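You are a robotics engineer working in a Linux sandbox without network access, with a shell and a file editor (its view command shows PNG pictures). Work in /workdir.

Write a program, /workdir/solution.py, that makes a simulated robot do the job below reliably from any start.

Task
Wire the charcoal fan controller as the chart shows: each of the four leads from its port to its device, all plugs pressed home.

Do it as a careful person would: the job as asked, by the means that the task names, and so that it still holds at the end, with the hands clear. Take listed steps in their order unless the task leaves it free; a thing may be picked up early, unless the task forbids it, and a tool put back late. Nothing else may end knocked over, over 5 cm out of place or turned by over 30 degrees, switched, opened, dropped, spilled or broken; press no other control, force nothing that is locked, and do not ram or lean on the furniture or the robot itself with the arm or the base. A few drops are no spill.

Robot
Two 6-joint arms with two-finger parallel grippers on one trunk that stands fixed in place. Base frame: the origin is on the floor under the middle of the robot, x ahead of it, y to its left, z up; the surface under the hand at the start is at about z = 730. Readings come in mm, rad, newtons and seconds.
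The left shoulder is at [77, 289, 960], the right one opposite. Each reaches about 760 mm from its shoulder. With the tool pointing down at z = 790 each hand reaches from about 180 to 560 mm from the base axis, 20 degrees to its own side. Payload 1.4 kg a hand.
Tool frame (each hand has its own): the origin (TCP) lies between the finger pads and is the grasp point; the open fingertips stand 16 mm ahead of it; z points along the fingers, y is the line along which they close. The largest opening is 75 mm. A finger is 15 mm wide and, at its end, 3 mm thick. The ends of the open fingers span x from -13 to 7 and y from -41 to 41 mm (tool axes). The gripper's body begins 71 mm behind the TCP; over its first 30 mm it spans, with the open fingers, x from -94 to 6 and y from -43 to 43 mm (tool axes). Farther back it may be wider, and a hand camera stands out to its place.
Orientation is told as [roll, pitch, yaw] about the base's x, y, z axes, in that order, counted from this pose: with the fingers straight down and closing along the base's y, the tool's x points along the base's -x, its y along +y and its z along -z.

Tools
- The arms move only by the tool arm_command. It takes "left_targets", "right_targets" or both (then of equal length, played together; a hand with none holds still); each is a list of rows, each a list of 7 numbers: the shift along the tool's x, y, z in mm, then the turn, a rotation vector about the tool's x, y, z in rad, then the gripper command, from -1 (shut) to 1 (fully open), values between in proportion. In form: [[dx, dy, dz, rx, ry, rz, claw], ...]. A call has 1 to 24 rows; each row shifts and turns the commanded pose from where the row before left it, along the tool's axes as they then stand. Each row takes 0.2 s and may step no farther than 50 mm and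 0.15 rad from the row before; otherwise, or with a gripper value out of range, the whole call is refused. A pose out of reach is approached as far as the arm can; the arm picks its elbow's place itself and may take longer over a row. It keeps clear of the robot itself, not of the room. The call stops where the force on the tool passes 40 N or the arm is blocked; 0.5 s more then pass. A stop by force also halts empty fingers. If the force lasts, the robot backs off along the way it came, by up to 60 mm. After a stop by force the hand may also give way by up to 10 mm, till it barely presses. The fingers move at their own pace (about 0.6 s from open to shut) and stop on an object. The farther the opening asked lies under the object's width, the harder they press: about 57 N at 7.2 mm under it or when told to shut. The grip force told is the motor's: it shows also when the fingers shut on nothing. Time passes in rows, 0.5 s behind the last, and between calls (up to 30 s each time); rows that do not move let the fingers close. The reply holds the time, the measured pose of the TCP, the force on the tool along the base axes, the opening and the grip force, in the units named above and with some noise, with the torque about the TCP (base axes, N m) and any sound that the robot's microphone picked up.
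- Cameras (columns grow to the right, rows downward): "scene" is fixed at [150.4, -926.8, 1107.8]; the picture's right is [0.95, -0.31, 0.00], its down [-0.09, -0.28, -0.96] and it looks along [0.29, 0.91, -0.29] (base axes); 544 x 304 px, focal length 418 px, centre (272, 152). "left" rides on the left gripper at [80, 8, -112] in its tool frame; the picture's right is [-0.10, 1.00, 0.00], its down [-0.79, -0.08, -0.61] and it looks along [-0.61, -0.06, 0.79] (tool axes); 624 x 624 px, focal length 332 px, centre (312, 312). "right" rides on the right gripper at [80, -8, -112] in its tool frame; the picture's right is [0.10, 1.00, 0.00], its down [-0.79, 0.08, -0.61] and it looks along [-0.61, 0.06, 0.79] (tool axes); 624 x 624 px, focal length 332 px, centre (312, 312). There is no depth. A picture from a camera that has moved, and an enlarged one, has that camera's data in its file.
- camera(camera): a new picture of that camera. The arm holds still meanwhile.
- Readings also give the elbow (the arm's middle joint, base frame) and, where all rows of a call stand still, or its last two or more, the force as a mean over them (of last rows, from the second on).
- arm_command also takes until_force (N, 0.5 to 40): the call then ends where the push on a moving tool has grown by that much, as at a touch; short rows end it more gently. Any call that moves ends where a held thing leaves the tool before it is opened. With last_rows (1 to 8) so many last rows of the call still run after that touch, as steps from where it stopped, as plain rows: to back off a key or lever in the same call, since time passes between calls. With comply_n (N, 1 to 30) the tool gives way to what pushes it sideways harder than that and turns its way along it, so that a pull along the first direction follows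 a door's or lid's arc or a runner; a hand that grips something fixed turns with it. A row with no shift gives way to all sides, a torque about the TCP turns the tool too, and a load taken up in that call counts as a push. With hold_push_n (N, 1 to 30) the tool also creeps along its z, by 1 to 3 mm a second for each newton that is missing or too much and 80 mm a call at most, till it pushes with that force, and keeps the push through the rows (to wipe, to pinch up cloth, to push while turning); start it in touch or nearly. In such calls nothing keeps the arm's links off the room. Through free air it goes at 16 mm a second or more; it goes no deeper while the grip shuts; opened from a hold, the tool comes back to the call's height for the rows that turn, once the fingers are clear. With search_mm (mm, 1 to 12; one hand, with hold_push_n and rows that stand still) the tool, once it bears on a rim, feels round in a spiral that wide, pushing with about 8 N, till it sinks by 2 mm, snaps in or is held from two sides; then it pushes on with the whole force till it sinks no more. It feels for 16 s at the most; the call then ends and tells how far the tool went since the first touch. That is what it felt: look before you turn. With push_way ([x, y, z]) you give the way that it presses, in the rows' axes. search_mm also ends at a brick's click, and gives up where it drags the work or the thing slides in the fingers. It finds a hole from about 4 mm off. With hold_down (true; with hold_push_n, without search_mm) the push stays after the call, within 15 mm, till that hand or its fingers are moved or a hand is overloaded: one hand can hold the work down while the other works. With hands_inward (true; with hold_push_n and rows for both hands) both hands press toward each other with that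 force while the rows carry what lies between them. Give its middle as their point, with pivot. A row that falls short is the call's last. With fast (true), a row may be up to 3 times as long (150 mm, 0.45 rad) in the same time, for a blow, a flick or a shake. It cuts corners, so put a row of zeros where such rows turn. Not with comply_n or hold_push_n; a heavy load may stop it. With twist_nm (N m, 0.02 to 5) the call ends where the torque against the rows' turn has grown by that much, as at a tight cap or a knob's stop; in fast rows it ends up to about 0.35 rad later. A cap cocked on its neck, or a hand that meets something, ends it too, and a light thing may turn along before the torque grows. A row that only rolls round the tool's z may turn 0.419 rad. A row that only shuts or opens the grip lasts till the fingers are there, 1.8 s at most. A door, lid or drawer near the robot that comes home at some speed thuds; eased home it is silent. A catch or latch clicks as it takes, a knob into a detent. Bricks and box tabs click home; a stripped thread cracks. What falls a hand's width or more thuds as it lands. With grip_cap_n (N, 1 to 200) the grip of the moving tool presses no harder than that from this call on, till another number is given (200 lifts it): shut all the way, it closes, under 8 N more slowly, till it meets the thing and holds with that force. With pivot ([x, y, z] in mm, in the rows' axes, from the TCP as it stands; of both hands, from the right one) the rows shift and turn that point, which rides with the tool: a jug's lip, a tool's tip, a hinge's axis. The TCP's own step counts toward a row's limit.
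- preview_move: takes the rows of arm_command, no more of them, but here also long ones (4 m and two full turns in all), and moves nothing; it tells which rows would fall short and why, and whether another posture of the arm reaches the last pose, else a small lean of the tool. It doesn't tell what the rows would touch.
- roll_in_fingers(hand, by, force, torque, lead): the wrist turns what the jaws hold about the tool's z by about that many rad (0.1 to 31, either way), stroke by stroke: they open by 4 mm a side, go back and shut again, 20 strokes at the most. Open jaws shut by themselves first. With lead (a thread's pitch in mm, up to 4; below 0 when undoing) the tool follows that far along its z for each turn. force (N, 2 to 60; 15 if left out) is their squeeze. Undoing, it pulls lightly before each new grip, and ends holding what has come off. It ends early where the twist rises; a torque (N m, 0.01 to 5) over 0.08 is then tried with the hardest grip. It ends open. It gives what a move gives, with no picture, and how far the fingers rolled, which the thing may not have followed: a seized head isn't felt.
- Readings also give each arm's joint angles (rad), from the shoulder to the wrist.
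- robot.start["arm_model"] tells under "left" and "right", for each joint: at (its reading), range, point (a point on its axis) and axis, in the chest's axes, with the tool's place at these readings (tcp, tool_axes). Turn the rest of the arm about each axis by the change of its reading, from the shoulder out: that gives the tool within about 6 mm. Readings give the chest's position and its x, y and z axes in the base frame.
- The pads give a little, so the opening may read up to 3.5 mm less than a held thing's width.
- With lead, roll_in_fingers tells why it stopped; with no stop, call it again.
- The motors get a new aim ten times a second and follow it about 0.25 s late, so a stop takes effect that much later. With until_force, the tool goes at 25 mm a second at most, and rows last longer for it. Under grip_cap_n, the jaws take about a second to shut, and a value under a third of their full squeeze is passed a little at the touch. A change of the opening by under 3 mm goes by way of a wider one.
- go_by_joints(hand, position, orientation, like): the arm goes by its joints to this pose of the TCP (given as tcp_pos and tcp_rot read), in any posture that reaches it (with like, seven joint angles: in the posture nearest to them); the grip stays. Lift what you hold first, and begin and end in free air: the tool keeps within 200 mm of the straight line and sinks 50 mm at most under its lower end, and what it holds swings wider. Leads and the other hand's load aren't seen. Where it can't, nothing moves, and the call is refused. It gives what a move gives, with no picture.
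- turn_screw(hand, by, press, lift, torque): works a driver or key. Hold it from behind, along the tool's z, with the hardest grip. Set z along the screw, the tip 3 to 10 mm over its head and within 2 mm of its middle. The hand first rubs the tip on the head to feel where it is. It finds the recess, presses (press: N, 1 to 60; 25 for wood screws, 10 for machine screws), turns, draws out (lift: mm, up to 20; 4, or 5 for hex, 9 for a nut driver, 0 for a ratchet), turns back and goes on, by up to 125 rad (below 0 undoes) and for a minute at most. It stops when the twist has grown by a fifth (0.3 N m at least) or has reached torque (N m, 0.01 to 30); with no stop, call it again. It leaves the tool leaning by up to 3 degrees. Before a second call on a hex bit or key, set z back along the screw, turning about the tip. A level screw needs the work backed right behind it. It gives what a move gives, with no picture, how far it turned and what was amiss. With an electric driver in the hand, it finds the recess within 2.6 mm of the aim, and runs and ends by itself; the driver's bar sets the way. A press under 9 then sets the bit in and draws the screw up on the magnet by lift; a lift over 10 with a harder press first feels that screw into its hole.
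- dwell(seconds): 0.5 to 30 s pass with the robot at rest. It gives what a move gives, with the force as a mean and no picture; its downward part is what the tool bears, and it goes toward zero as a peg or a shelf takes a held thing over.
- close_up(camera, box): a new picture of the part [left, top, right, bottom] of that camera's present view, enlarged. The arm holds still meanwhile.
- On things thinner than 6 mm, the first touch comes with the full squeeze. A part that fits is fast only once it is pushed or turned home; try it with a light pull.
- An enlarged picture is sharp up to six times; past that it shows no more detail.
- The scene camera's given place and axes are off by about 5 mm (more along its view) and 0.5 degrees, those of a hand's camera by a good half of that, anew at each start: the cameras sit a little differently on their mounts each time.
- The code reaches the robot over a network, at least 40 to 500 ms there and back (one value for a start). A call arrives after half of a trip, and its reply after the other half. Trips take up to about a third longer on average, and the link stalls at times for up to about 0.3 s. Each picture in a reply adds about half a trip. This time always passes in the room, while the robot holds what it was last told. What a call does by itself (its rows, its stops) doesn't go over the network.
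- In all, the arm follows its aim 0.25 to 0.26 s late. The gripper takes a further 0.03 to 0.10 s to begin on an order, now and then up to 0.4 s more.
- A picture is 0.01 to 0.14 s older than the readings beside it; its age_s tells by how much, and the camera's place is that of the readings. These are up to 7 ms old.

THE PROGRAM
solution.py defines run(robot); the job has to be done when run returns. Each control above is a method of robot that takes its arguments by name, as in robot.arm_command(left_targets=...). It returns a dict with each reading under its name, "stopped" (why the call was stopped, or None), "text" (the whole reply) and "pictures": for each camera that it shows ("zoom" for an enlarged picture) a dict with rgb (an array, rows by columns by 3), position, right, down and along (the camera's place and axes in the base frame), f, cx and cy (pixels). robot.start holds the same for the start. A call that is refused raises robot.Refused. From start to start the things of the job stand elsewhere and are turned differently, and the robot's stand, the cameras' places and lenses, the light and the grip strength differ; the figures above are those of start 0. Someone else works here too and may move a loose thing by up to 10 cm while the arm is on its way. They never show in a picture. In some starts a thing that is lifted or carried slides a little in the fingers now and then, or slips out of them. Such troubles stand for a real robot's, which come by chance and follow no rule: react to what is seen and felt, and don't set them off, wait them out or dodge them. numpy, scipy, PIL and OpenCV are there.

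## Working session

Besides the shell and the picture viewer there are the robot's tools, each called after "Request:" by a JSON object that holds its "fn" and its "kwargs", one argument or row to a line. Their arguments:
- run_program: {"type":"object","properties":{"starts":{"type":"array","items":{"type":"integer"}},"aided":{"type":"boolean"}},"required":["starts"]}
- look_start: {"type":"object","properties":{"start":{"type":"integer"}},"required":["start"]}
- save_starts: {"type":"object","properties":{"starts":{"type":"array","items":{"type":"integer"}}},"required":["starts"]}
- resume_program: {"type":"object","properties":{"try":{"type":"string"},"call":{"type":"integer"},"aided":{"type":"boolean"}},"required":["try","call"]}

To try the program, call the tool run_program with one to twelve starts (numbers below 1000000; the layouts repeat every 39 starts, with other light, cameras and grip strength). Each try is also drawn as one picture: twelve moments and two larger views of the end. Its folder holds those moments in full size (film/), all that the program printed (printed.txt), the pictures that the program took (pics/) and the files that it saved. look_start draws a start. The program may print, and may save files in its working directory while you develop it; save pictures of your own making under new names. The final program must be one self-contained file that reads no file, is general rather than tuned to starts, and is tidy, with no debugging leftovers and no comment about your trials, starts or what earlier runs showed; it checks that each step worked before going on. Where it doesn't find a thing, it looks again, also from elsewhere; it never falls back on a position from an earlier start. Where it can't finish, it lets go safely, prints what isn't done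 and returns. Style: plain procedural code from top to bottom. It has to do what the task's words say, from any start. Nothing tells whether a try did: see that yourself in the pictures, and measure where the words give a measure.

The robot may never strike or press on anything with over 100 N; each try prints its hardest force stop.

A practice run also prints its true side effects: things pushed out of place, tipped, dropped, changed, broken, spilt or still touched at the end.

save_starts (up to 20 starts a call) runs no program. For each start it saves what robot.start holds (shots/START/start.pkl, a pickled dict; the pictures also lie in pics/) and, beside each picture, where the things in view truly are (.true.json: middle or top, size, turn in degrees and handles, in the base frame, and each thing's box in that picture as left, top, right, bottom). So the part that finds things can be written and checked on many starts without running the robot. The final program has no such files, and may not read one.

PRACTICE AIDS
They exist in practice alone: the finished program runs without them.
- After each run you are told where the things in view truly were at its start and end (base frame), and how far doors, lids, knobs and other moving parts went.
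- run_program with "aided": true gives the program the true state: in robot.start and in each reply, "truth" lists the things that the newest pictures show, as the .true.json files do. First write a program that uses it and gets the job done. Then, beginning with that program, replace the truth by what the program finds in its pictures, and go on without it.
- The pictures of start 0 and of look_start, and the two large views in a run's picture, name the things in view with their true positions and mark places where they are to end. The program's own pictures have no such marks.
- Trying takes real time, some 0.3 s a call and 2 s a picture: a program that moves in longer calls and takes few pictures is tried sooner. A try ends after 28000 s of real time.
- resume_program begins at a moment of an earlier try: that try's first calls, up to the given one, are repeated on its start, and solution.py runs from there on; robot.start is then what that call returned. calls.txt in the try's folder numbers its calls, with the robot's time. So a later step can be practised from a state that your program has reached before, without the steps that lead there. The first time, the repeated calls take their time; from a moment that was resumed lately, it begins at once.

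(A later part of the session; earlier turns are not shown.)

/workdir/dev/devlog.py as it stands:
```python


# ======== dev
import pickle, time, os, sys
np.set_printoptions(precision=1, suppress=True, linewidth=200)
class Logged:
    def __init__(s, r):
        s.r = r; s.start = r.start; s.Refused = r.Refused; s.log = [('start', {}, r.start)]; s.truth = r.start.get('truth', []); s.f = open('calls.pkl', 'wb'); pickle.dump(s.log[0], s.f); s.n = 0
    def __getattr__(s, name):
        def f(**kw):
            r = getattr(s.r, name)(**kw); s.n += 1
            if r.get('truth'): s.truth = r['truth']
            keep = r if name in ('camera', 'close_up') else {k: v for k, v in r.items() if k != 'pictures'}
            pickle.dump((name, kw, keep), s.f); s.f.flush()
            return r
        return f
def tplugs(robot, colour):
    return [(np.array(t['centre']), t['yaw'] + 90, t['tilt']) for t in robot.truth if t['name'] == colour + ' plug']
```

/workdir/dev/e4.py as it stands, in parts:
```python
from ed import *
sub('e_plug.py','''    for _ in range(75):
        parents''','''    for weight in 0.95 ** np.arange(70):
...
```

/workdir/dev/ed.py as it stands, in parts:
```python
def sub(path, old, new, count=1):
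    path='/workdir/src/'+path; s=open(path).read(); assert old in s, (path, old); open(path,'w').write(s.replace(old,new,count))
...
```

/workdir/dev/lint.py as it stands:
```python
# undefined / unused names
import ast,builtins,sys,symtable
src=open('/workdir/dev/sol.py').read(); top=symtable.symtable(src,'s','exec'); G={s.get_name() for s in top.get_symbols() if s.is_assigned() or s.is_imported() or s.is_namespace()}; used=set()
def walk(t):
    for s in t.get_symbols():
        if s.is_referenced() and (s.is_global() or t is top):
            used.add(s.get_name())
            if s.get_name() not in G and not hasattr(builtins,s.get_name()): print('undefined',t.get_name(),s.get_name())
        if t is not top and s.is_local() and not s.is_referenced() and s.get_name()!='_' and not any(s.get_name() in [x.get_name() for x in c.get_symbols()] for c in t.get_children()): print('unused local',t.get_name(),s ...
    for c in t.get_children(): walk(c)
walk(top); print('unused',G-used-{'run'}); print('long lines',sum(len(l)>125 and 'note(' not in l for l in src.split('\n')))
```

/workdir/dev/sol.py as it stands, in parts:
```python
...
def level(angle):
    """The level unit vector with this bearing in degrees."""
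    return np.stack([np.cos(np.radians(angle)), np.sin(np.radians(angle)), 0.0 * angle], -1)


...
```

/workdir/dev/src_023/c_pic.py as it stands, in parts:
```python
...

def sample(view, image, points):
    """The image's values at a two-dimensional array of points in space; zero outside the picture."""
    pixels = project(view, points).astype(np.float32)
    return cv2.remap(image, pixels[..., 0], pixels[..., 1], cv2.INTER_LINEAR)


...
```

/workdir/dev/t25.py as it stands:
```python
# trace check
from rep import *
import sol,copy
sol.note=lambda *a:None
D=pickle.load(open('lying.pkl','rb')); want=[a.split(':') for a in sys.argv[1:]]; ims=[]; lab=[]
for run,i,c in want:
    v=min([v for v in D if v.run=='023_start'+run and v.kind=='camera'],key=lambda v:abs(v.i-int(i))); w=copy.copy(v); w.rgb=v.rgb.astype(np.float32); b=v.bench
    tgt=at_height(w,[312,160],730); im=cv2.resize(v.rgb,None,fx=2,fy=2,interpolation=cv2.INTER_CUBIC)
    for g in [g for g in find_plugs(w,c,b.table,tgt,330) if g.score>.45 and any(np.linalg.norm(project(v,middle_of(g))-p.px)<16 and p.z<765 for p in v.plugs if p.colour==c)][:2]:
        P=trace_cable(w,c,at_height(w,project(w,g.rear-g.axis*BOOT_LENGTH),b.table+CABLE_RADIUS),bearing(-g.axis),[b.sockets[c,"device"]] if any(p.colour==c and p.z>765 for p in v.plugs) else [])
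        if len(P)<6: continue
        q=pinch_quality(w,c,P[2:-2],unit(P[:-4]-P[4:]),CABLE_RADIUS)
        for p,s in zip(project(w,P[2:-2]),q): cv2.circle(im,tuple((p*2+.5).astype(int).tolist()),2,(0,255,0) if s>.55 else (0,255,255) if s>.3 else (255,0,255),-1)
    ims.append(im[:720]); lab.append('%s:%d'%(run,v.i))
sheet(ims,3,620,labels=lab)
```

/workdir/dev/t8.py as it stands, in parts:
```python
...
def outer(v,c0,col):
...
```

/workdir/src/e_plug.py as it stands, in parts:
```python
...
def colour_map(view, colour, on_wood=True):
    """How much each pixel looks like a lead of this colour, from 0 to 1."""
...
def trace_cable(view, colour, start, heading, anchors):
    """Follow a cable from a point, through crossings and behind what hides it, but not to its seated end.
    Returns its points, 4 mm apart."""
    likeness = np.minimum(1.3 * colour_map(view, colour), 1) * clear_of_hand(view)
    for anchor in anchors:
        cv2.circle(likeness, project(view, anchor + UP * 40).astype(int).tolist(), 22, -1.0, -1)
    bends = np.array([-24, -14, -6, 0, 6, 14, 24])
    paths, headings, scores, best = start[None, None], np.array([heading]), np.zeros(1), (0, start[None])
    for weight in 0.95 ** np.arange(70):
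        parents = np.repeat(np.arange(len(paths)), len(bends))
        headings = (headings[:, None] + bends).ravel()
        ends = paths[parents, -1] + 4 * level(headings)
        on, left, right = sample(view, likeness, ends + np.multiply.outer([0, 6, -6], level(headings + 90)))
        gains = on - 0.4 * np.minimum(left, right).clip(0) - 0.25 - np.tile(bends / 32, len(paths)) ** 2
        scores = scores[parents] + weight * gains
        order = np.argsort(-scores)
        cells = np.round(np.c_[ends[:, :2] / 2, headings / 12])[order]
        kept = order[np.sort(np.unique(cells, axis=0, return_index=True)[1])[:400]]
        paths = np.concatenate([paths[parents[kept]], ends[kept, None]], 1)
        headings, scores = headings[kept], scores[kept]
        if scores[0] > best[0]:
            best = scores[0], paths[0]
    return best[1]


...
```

View /workdir/view/t.png

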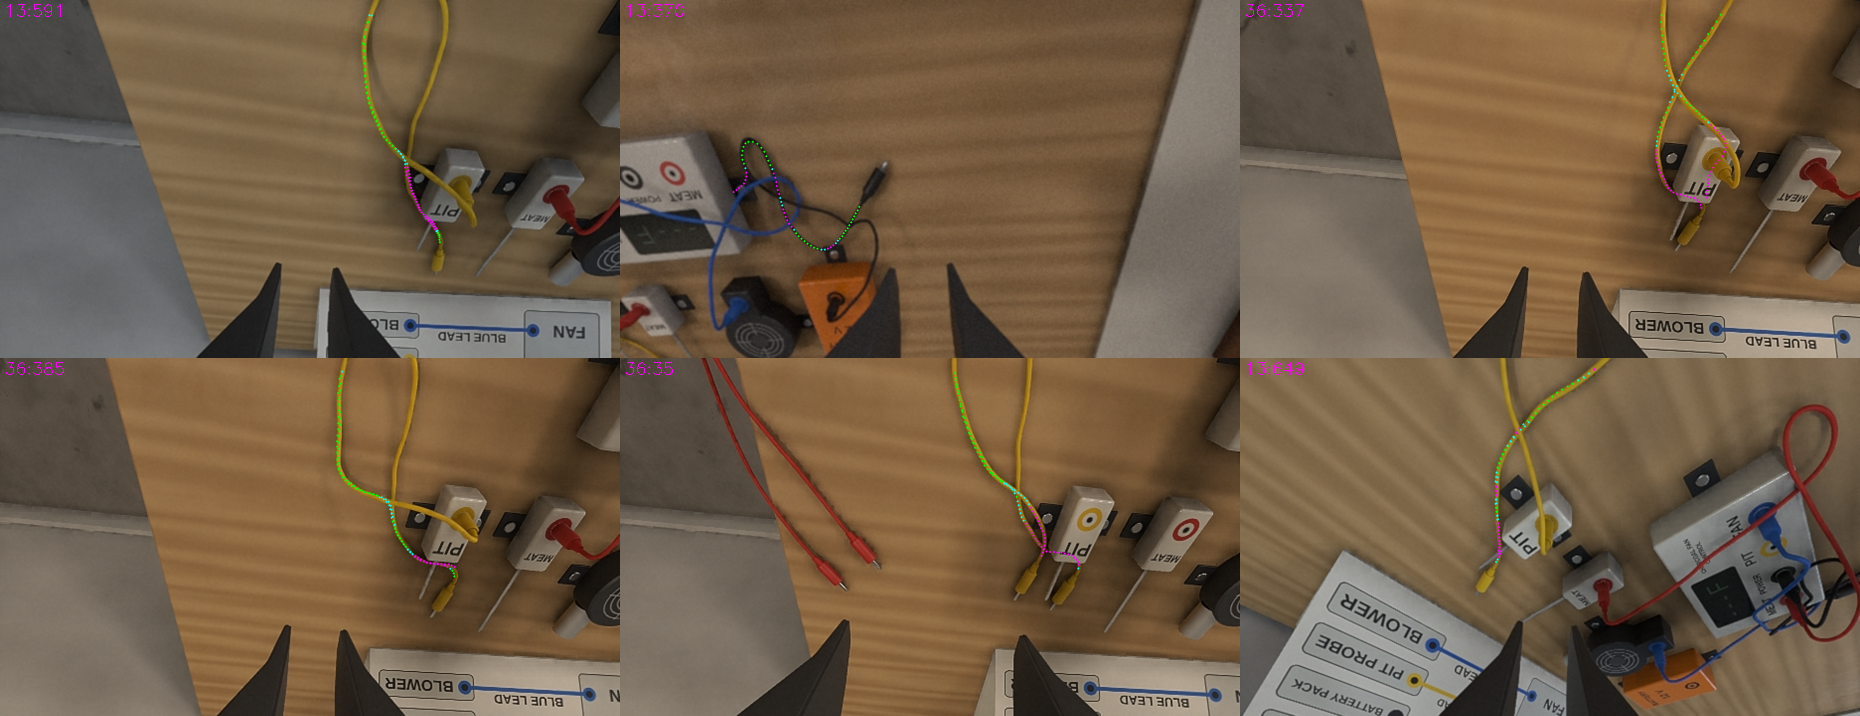

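```bash
cd /workdir/dev; cat > e5.py <<'E'
from ed import *
sub('e_plug.py','np.minimum(1.3 * colour_map(view, colour), 1)','np.minimum(2 * colour_map(view, colour), 1)')
sub('e_plug.py','''        on, left, right = sample(view, likeness, ends + np.multiply.outer([0, 6, -6], level(headings + 90)))
        gains = on - 0.4 * np.minimum(left, right).clip(0) - 0.25 - np.tile(bends / 32, len(paths)) ** 2
''','''        on, left, right = sample(view, likeness, ends + np.multiply.outer([0, 7, -7], level(headings + 90)), cv2.BORDER_REPLICATE)
        gains = on - 0.3 * np.minimum(left, right).clip(0) - 0.25 - np.tile(bends / 22, len(paths)) ** 2
''')
sub('e_plug.py','bends = np.array([-24, -14, -6, 0, 6, 14, 24])','bends = np.array([-22, -13, -7, -3, 0, 3, 7, 13, 22])')
sub('e_plug.py','headings / 12]','headings / 8]')
sub('e_plug.py','[:400]]','[:600]]')
sub('c_pic.py','''def sample(view, image, points):
    """The image's values at a two-dimensional array of points in space; zero outside the picture."""''','''def sample(view, image, points, border=cv2.BORDER_CONSTANT):
    """The image's values at a two-dimensional array of points in space; by default zero outside the picture."""''')
sub('c_pic.py','cv2.INTER_LINEAR)','cv2.INTER_LINEAR, borderMode=border)')
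E
python e5.py; ../build.sh y1; sed -i 's/^        if t is not top and s.is_local().*$//' lint.py; sed -i 's/ims.append(im\[:720\])/ims.append(im[:680,200:1100])/; s/sheet(ims,3,620/sheet(ims,4,420/' t25.py; time OMP_NUM_THREADS=1 python t25.py 13:591:yellow 13:370:black 36:337:yellow 36:385:yellow 36:35:yellow 13:145:yellow 25:819:yellow 17:34:black
```

```text
real	0m10.197s
user	0m9.544s
sys	0m0.714s
```

View /workdir/view/t.png

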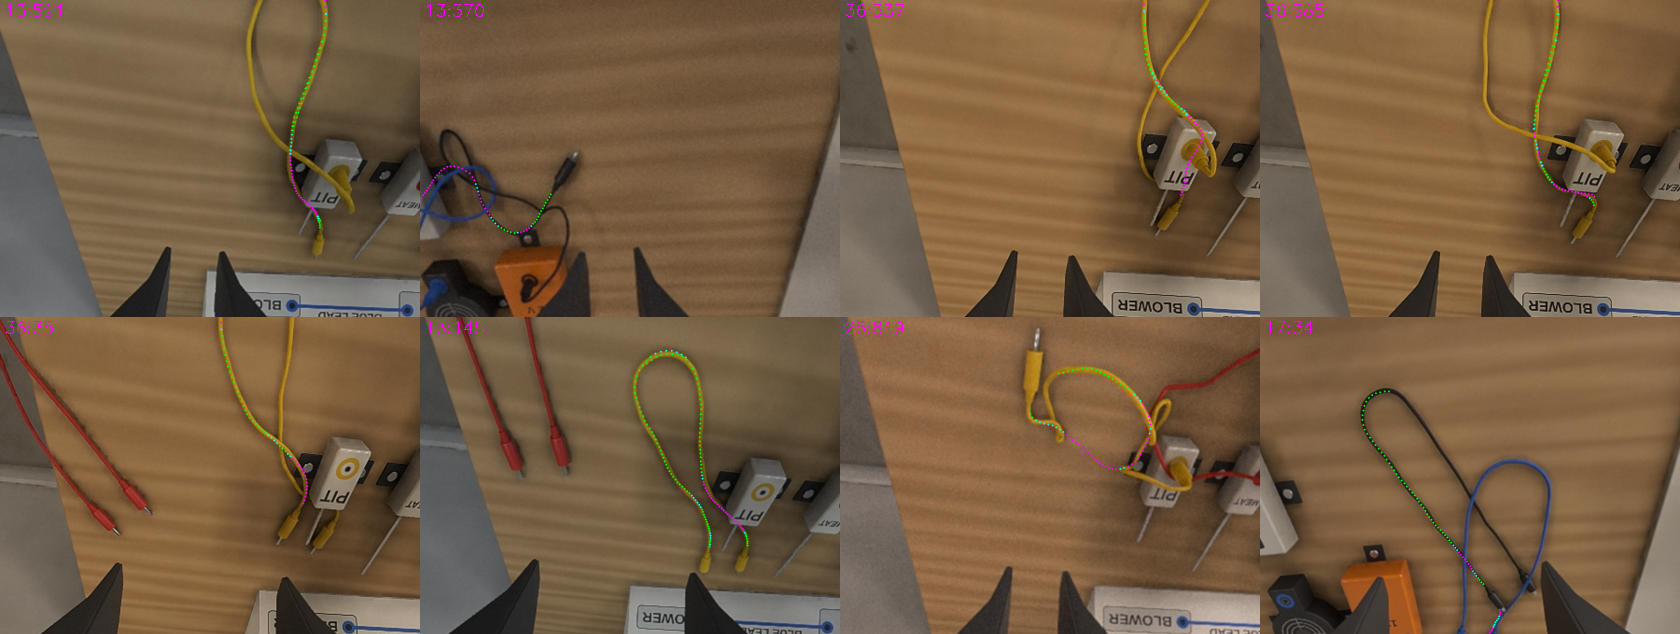

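```bash
cd /workdir && ls src dev | head -80 && wc -l src/* && cat build.sh && ./build.sh y1 && python -c "import ast;ast.parse(open('solution.py').read())" && ls runs | tail -20
```

```text
dev:
ba.py
ba0left.pkl
ba0right.pkl
ba7left.pkl
ba7right.pkl
ba9left.pkl
ba9right.pkl
base.py
devlog.py
e1.py
e10.py
e11.py
e12.py
e13.py
e2.py
e3.py
e4.py
e5.py
e6.py
e7.py
e8.py
e9.py
ed.py
fingers.py
kin.py
km.py
km2.py
km3.py
lag.py
lint.py
lying.pkl
nt.sh
old_hand.py
plot.py
pnp.py
pnp016.pkl
rep.py
ring.py
ring2.py
rings016.pkl
sheet.py
sheet2.py
sol.py
src_021
src_023
t1.py
t10.py
t11.py
t12.py
t13.py
t14.py
t15.py
t16.py
t17.py
t18.py
t19.py
t2.py
t20.py
t21.py
t22.py
t23.py
t24.py
t25.py
t3.py
t4.py
t5.py
t6.py
t7.py
t8.py
t9.py
tile.py
tr.py
tri0.py
x1.py
x2.py
x3.py
y1.py
y2.py

   51 src/a_head.py
  252 src/b_kin.py
   87 src/c_pic.py
  172 src/d_ring.py
  262 src/e_plug.py
   45 src/f_bench.py
  276 src/g_pick.py
  241 src/h_plug.py
  106 src/i_job.py
 1492 total
#!/bin/bash
# build.sh [tail]  -> solution.py ; without a tail the note() lines are dropped
cd /workdir; cat src/*.py > dev/sol.py; echo -e "\n\ndef note(*a):\n    print(*a)" >> dev/sol.py
if [ -n "$1" ]; then cat src/*.py dev/devlog.py dev/$1.py > solution.py; else cat src/*.py | grep -v '^ *note(' > solution.py; fi
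python -m py_compile solution.py
018_start0
019_start0
020_start0
021_start0
021_start1
021_start25
021_start35
022_start0
023_start0
023_start1
023_start13
023_start17
023_start18
023_start23
023_start25
023_start35
023_start36
023_start38
023_start6
023_start8
```

```bash
cd /workdir && cat src/a_head.py src/b_kin.py src/c_pic.py
```

```text
"""Wire the charcoal fan controller: every lead joins the port and the device of its own colour.

The arms first calibrate themselves on the coloured rings round the sockets. Each plug is then
picked up by its rear end, swivelled between the fingers against the controller's side so that its
pin can point down, guided into its socket by the hand camera and pressed home.
Lengths are in mm; poses are 4 x 4 matrices in the base frame.
"""
import itertools
from types import SimpleNamespace

import cv2
import numpy as np
from scipy.optimize import least_squares
from scipy.spatial.transform import Rotation

COLOURS = ("red", "black", "yellow", "blue")
JOINTS = [0, 1, 3, 4, 5, 6]
UP = np.array([0.0, 0.0, 1.0])
TOOL_DOWN = np.diag([-1.0, 1.0, -1.0])
TABLE_Z, TRAVEL_HEIGHT = 730.0, 150.0
TIME_ALLOWED = 3600.0       # seconds, after which no further plug is begun

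# The parts. Boxes are (near, far, right, left), counted from the row of ports or from the device's socket.
CONTROLLER_BOX, CONTROLLER_HEIGHT = (-27, 83, -83, 83), 36.0
DEVICE_BOXES = dict(red=[(-20, 46, -20, 20)], yellow=[(-20, 46, -20, 20)], black=[(-28, 112, -44, 42)],
                    blue=[(-18, 20, -22, 22), (12, 140, -52, 48)])
NEEDLE_BOXES = dict(red=[(46, 146, -4, 4)], yellow=[(46, 106, -4, 4)], black=[], blue=[])
SOCKET_Z = TABLE_Z + CONTROLLER_HEIGHT
RING_RADII = (6.4, 10.55)
PLUG_RADIUS, BODY_LENGTH, BOOT_LENGTH, CABLE_RADIUS, LEAD_LENGTH = 6.27, 26.5, 9.5, 1.8, 530.0
PIN_LENGTH = dict(red=14.0, yellow=14.0, black=10.0, blue=10.0)

# The arms and hands.
MODEL_DOUBT = np.array([[8, 10, 12, 60, 60, 60],                    # joint offsets (mrad)
                        [2.5, 2.5, 2.5, 4, 4, 4],                   # camera mount (mm, mrad)
                        [30, 30, 30, 2, 2, 0.1]])                   # arm base (mm, mrad)
FRICTION_LAG = np.array([4.5, 13.0, 8.0, 6.0, 7.0, 7.0]) / 1000     # rad by which a joint trails its command
STIFFNESS = np.array([80, 80, 80, 10, 10, 10]) * 1000.0             # N mm per rad of each joint
PLATFORM_FRONT, PLATFORM_TOP = 170.0, 856.0                         # with the distance that the arms keep from it
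FINGERTIP = np.array([6.5, 0.0, 16.0])                              # the corner that meets the table
FINGER_HULLS = (                                                    # x, distance from the pad, z
    np.array([[5.5, 0, 15.7], [5.5, 3.3, 15.7], [-6.5, 0, 16.5], [7, 7.5, -5], [-20, 0, -2], [7, 0, -5]]),
    np.array([[7, 7.5, -5], [-20, 0, -2], [7, 0, -5], [7, 22, -46], [7, 25, -64], [7, 0, -64], [-75, 0, -60]]))


class Trouble(Exception):
    """A step did not work and has to be begun again."""


class OutOfReach(Trouble):
    """The robot cut a move short, to keep within its joints' range and clear of itself."""


# ---------------------------------------------------------------- geometry

def unit(vector):
    return vector / np.linalg.norm(vector, axis=-1, keepdims=True)


def level(angle):
    """The level unit vector with this bearing in degrees."""
    return np.stack([np.cos(np.radians(angle)), np.sin(np.radians(angle)), 0.0 * angle], -1)


def bearing(vector):
    return np.degrees(np.arctan2(vector[1], vector[0]))


def wrap(angle):
    return (angle + 180) % 360 - 180


def turn(rotvec):
    return Rotation.from_rotvec(rotvec).as_matrix()


def frame(rotation, position):
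    pose = np.zeros(np.shape(position)[:-1] + (4, 4))
    pose[..., :3, :3], pose[..., :3, 3], pose[..., 3, 3] = rotation, position, 1
    return pose


def apply(pose, points):
    return np.asarray(points, float) @ pose[:3, :3].T + pose[:3, 3]


def shifted(pose, step):
    return frame(pose[:3, :3], pose[:3, 3] + step)


def difference(pose, origin):
    """Shift and rotation vector that lead from origin to pose, in base axes."""
    rotation = pose[..., :3, :3] @ np.swapaxes(origin[..., :3, :3], -1, -2)
    return np.concatenate([pose[..., :3, 3] - origin[..., :3, 3], Rotation.from_matrix(rotation).as_rotvec()], -1)


def tool_pose(place, yaw, tilt, roll=0.0, point=(0, 0, 0)):
    """The pose that has the tool's `point` at `place`; a positive tilt swings the fingers away from the camera."""
    rotation = Rotation.from_euler("ZYX", [yaw, -tilt, roll], degrees=True).as_matrix() @ TOOL_DOWN
    return frame(rotation, np.asarray(place, float) - rotation @ np.asarray(point, float))


# ---------------------------------------------------------------- arms

def make_arm(robot, name):
    model, start = robot.start["arm_model"][name], robot.start
    chest = frame(np.array(start["chest axes"]).T, start["chest position"])
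    home = chest @ frame(Rotation.from_matrix(np.array(model["tool_axes"]).T).as_matrix(), model["tcp"])
    arm = SimpleNamespace(
        robot=robot, name=name, side=1 if name == "left" else -1, home=home,
        at=np.array(model["at"])[JOINTS], limits=np.array(model["range"])[JOINTS],
        point=apply(chest, np.array(model["point"])[JOINTS]),
        axis=unit(np.array(model["axis"])[JOINTS] @ chest[:3, :3].T),
        base=np.eye(4), offset=np.zeros(6), bias=np.zeros(6), whites=[],
        opening=start[name + "_opening"], claw=1.0, reply=start, heard="", pops=0, held=None)
    arm.q, arm.aim = arm.at.copy(), home
    arm.told_mount = np.linalg.inv(home) @ told_camera(start["pictures"][name])
    arm.mount, arm.f = arm.told_mount, start["pictures"][name]["f"]
    return arm


def forward(arm, q):
    pose = arm.home
    for k in range(5, -1, -1):
        rotation = turn(np.multiply.outer(q[..., k] - arm.at[k], arm.axis[k]))
        pose = frame(rotation, arm.point[k] - rotation @ arm.point[k]) @ pose
    return pose


def jacobian(arm, q):
    return difference(forward(arm, q + 1e-5 * np.eye(6)), forward(arm, q)).T / 1e-5


def inverse(arm, pose):
    """Joint angles for a pose, or None if it is out of reach."""
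    q = arm.at.copy()
    for _ in range(25):
        step = np.linalg.solve(jacobian(arm, q), difference(pose, forward(arm, q)))
        q += step * min(1.0, 0.5 / (np.abs(step).max() + 1e-12))
        q[2] = max(q[2], 0.3)
        if np.abs(step).max() < 1e-6:
            return q
    return None


def calibrated(arm, q):
    """Where the tool truly is at these joint readings."""
    return arm.base @ forward(arm, q + arm.offset)


def motor_angles(arm, pose):
    """The joint readings at which the tool is truly at this pose."""
    q = inverse(arm, np.linalg.inv(arm.base) @ pose)
    if q is None:
        raise Trouble("a pose is out of reach")
    return q - arm.offset


def hand_points(opening):
    """Points that fill the fingers and the space between them, the gripper's body and the camera."""
    points = [[x, y, z] for x in np.linspace(-94, 6, 7) for y in np.linspace(-43, 43, 7) for z in (-71, -101)]
    points += [[x, y, z] for x, z in ((97, -99), (111, -117), (77, -143), (63, -125), (80, -112))
               for y in (-30, -10, 10, 30)]
    for z in np.r_[16.5:-20:-5, -25:-65:-8]:
        far = np.interp(z, [-62, -3, 16.5], [-76, -20, -6.5])
        half = opening / 2 + np.interp(z, [-62, -46, -3, 16.5], [25, 22, 7.5, 3.3])
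        points += [[x, y, z] for x in np.linspace(far, 7, 5) for y in np.linspace(-half, half, 7)]
    return np.array(points)


def clear_of_robot(arm, aim):
    """Whether this aim of the motors keeps the hand off the robot's platform and the arms' bases."""
    x, y, z = apply(aim, hand_points(30)).T
    from_base = np.hypot(x - arm.point[0, 0], np.abs(y) - abs(arm.point[0, 1]))
    return not (((x < PLATFORM_FRONT) & (z < PLATFORM_TOP)) | ((from_base < 85) & (z < arm.point[1, 2] + 70))).any()


def reachable(arm, pose, margin=0.05):
    try:
        q = motor_angles(arm, pose)
    except Trouble:
        return False
    return bool(q[2] > 0.45 + 2 * margin and (q > arm.limits[:, 0] + margin).all()
                and (q < arm.limits[:, 1] - margin).all() and clear_of_robot(arm, forward(arm, q)))


def within_reach(arm, pose, most=90):
    """The pose, shifted toward the shoulder or away from it as little as is needed to reach it, or None."""
    inward = unit((arm.point[0] - pose[:3, 3]) * [1, 1, 0])
    poses = (shifted(pose, inward * step) for step in sorted(range(most, -most - 1, -15), key=abs))
    return next((pose for pose in poses if reachable(arm, pose)), None)


def where(arm):
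    return calibrated(arm, arm.q)


def take_reply(arm, reply):
    rotation = Rotation.from_euler("xyz", reply[arm.name + "_tcp_rot"]).as_matrix() @ TOOL_DOWN
    q = inverse(arm, frame(rotation, reply[arm.name + "_tcp_pos"]))
    arm.q = np.array(reply[arm.name + "_joint angles"])[JOINTS] if q is None else q
    arm.opening, arm.reply = reply[arm.name + "_opening"], reply
    arm.heard += str(reply.get("heard") or "")
    arm.pops += "pop" in str(reply.get("heard"))


def run_rows(arm, aims, step, **options):
    """Run the motors' aim through these poses, until the robot stops or shortens a row."""
    rows, poses = [], [arm.aim]
    for aim in aims:
        gap = difference(aim, poses[-1])
        count = max(1, int(np.ceil(max(np.linalg.norm(gap[:3]) / step, np.linalg.norm(gap[3:]) / 0.13))))
        for _ in range(count):
            axes = poses[-1][:3, :3]
            rows.append([*(gap[:3] @ axes / count).tolist(), *(gap[3:] @ axes / count).tolist(), arm.claw])
            poses.append(frame(turn(gap[3:] / count) @ axes, poses[-1][:3, 3] + gap[:3] / count))
    for first in range(0, len(rows), 24):
        take_reply(arm, arm.robot.arm_command(**{arm.name + "_targets": rows[first:first + 24]}, **options))
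        arm.aim = forward(arm, arm.q) if arm.reply["stopped"] else poses[min(first + 24, len(rows))]
        if arm.reply["stopped"] or "out of reach" in arm.reply["text"]:
            note("!!", (arm.reply["stopped"] or arm.reply["text"].split("as far as the arm can")[1])[:100], where(arm)[:3, 3])
            return False
    return True


def send(arm, aims, step=40.0, **options):
    """Run the motors' aim through these poses. After a shortened row it is unknown, and is read anew in free air."""
    if run_rows(arm, aims, step, **options):
        return
    if arm.reply["stopped"]:
        raise Trouble(arm.reply["stopped"])
    run_rows(arm, [shifted(forward(arm, arm.q), UP * 40)], 20)
    arm.aim = forward(arm, arm.q + arm.bias)
    raise OutOfReach("a move was out of reach")


def aim_for(arm, pose, force=(0, 0, 0), point=(0, 0, 0), lead=0.0):
    """The motors' aim that holds the tool at this pose while its `point` pushes with this force."""
    q = motor_angles(arm, pose)
    wrench = np.r_[force, np.cross(pose[:3, :3] @ point, force)]
    return forward(arm, q + arm.bias + lead + jacobian(arm, q).T @ wrench / STIFFNESS)


def move(arm, *poses, step=40.0):
    """Go through calibrated poses along straight lines."""
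    send(arm, [aim_for(arm, pose) for pose in poses], step)


def step_to(arm, pose, step=15.0, force=(0, 0, 0), point=(0, 0, 0)):
    """A short move that allows for the joints' friction. Returns what the moved joints still lack."""
    goal = motor_angles(arm, pose)
    gap = goal - arm.q
    send(arm, [aim_for(arm, pose, force, point, FRICTION_LAG * np.clip(gap / 0.002, -1, 1))], step)
    return (np.abs(gap) > 0.002) * (goal - arm.q)


def settle(arm, pose, tolerance=1.0, point=(0, 0, 0), tries=4):
    """Bring the tool's `point` to its place at this pose, in free air."""
    for _ in range(tries):
        arm.bias = arm.bias + 0.6 * step_to(arm, pose)
        if np.linalg.norm(apply(where(arm), point) - apply(pose, point)) < tolerance:
            break


def claw_for(opening):
    return float(np.clip(opening / 37.5 - 1, -1, 1))


def set_grip(arm, opening, force=200):
    arm.claw = claw_for(opening)
    send(arm, [arm.aim], grip_cap_n=force)


def let_go(arm, opening=24):
    """Open the fingers a little and draw them back from what they held."""
    set_grip(arm, opening)
    here = where(arm)
    away = (within_reach(arm, shifted(here, UP * up - here[:3, 2] * back)) for up, back in ((0, 35), (60, 60)))
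    move(arm, *[pose for pose in away if pose is not None], step=15)


def way_to(arm, pose):
    """Poses that lead there at a height that clears the equipment, with each joint going straight to its end."""
    ends = [within_reach(arm, shifted(end, UP * max(0, TABLE_Z + TRAVEL_HEIGHT - end[2, 3]))) for end in (where(arm), pose)]
    ends = [end for end in ends if end is not None]
    if len(ends) == 2:
        first, last = (motor_angles(arm, end) for end in ends)
        count = int(np.abs(last - first).max() / 0.7) + 2
        between = calibrated(arm, np.linspace(first, last, count)[1:-1]) if count > 2 else []
        lowest = min(end[2, 3] for end in ends)
        ends[1:1] = [shifted(mid, UP * max(0, lowest - mid[2, 3])) for mid in between]
    return ends + [pose]


def travel(arm, pose, step=40.0):
    try:
        move(arm, *way_to(arm, pose), step=step)
    except OutOfReach:
        move(arm, *way_to(arm, pose), step=step)


def park(arm):
    travel(arm, tool_pose([290, arm.side * 400, 990], 0, 0))


# ---------------------------------------------------------------- pictures

def told_camera(picture):
    axes = Rotation.from_matrix(np.array([picture["right"], picture["down"], picture["along"]]).T)
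    return frame(axes.as_matrix(), picture["position"])


def shoot(arm, box=None):
    """A picture of the hand camera, or of a part of its view, with the calibrated poses of camera and tool."""
    if box is None:
        picture = arm.robot.camera(camera=arm.name)["pictures"][arm.name]
    else:
        picture = arm.robot.close_up(camera=arm.name, box=[int(edge) for edge in box])["pictures"]["zoom"]
    q = inverse(arm, told_camera(picture) @ np.linalg.inv(arm.told_mount))
    view = SimpleNamespace(arm=arm, q=arm.q if q is None else q, opening=arm.opening, f=picture["f"],
                           rgb=picture["rgb"].astype(np.float32),
                           centre=np.array([picture["cx"], picture["cy"]]) - 0.5)
    place_view(view)
    return view


def place_view(view):
    view.tool = calibrated(view.arm, view.q)
    view.camera = view.tool @ view.arm.mount


def project(view, points):
    local = (np.asarray(points, float) - view.camera[:3, 3]) @ view.camera[:3, :3]
    return view.centre + view.f * local[..., :2] / np.maximum(local[..., 2:], 1.0)


def rays(view, pixels):
    flat = (np.asarray(pixels, float) - view.centre) / view.f
    return unit(np.concatenate([flat, np.ones_like(flat[..., :1])], -1) @ view.camera[:3, :3].T)


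def at_height(view, pixels, height):
    ray = rays(view, pixels)
    return view.camera[:3, 3] + ray * (height - view.camera[2, 3]) / ray[..., 2:]


def sample(view, image, points, border=cv2.BORDER_CONSTANT):
    """The image's values at a two-dimensional array of points in space; by default zero outside the picture."""
    pixels = project(view, points).astype(np.float32)
    return cv2.remap(image, pixels[..., 0], pixels[..., 1], cv2.INTER_LINEAR, borderMode=border)


def clear_of_hand(view, margin=1.5):
    """1 where the picture shows the room, 0 where it shows the hand itself."""
    mask = np.ones(view.rgb.shape[:2], np.float32)
    hulls = [hull * [1, sign, 1] + [0, sign * view.opening / 2, 0] for hull in FINGER_HULLS for sign in (1, -1)]
    hulls.append(np.array([[x, y, z] for x in (8, -90) for y in (-150, 150) for z in (-58, -100)]))
    for hull in hulls:
        outline = cv2.convexHull(project(view, apply(view.tool, hull)).astype(np.float32))
        cv2.fillConvexPoly(mask, np.round(outline).astype(np.int32), 0)
    size = 2 * int(round(margin * view.f / 140)) + 1
    return cv2.erode(mask, np.ones((size, size), np.uint8))


def grid(low, high, height, pitch=1.0):
    x, y = np.meshgrid(np.arange(low[0], high[0], pitch), np.arange(low[1], high[1], pitch), indexing="ij")
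    return np.stack([x, y, np.full_like(x, height)], -1)


def view_pose(target, yaw, tilt, roll, distance):
    """A pose from which the hand camera has the target in the part of its view that the fingers leave free."""
    return tool_pose(target, yaw, tilt, roll, point=np.array([80, 0, -112]) + distance * np.array([-0.33, 0, 0.94]))


def shoot_at(arm, place, span):
    """An enlarged picture round a place, `span` pixels of the whole view wide."""
    camera = SimpleNamespace(camera=where(arm) @ arm.mount, f=arm.f, centre=np.array([312, 312]))
    corner = np.clip(project(camera, place) - span / 2, 0, 624 - span)
    return shoot(arm, [*corner, *(corner + span)])


def look_at(arm, target, distance, yaw):
    """Bring the hand camera to look at a place, as steeply as the arm's reach allows. Returns whether it could."""
    for tilt in (-10, 0, 10, 20, 30):
        pose = view_pose(target, yaw, tilt, 0, distance)
        pose = within_reach(arm, pose, 90 if tilt == 30 else 15)
        if pose is not None and pose[0, 3] > 230:
            travel(arm, pose)
            return True
    return False
```

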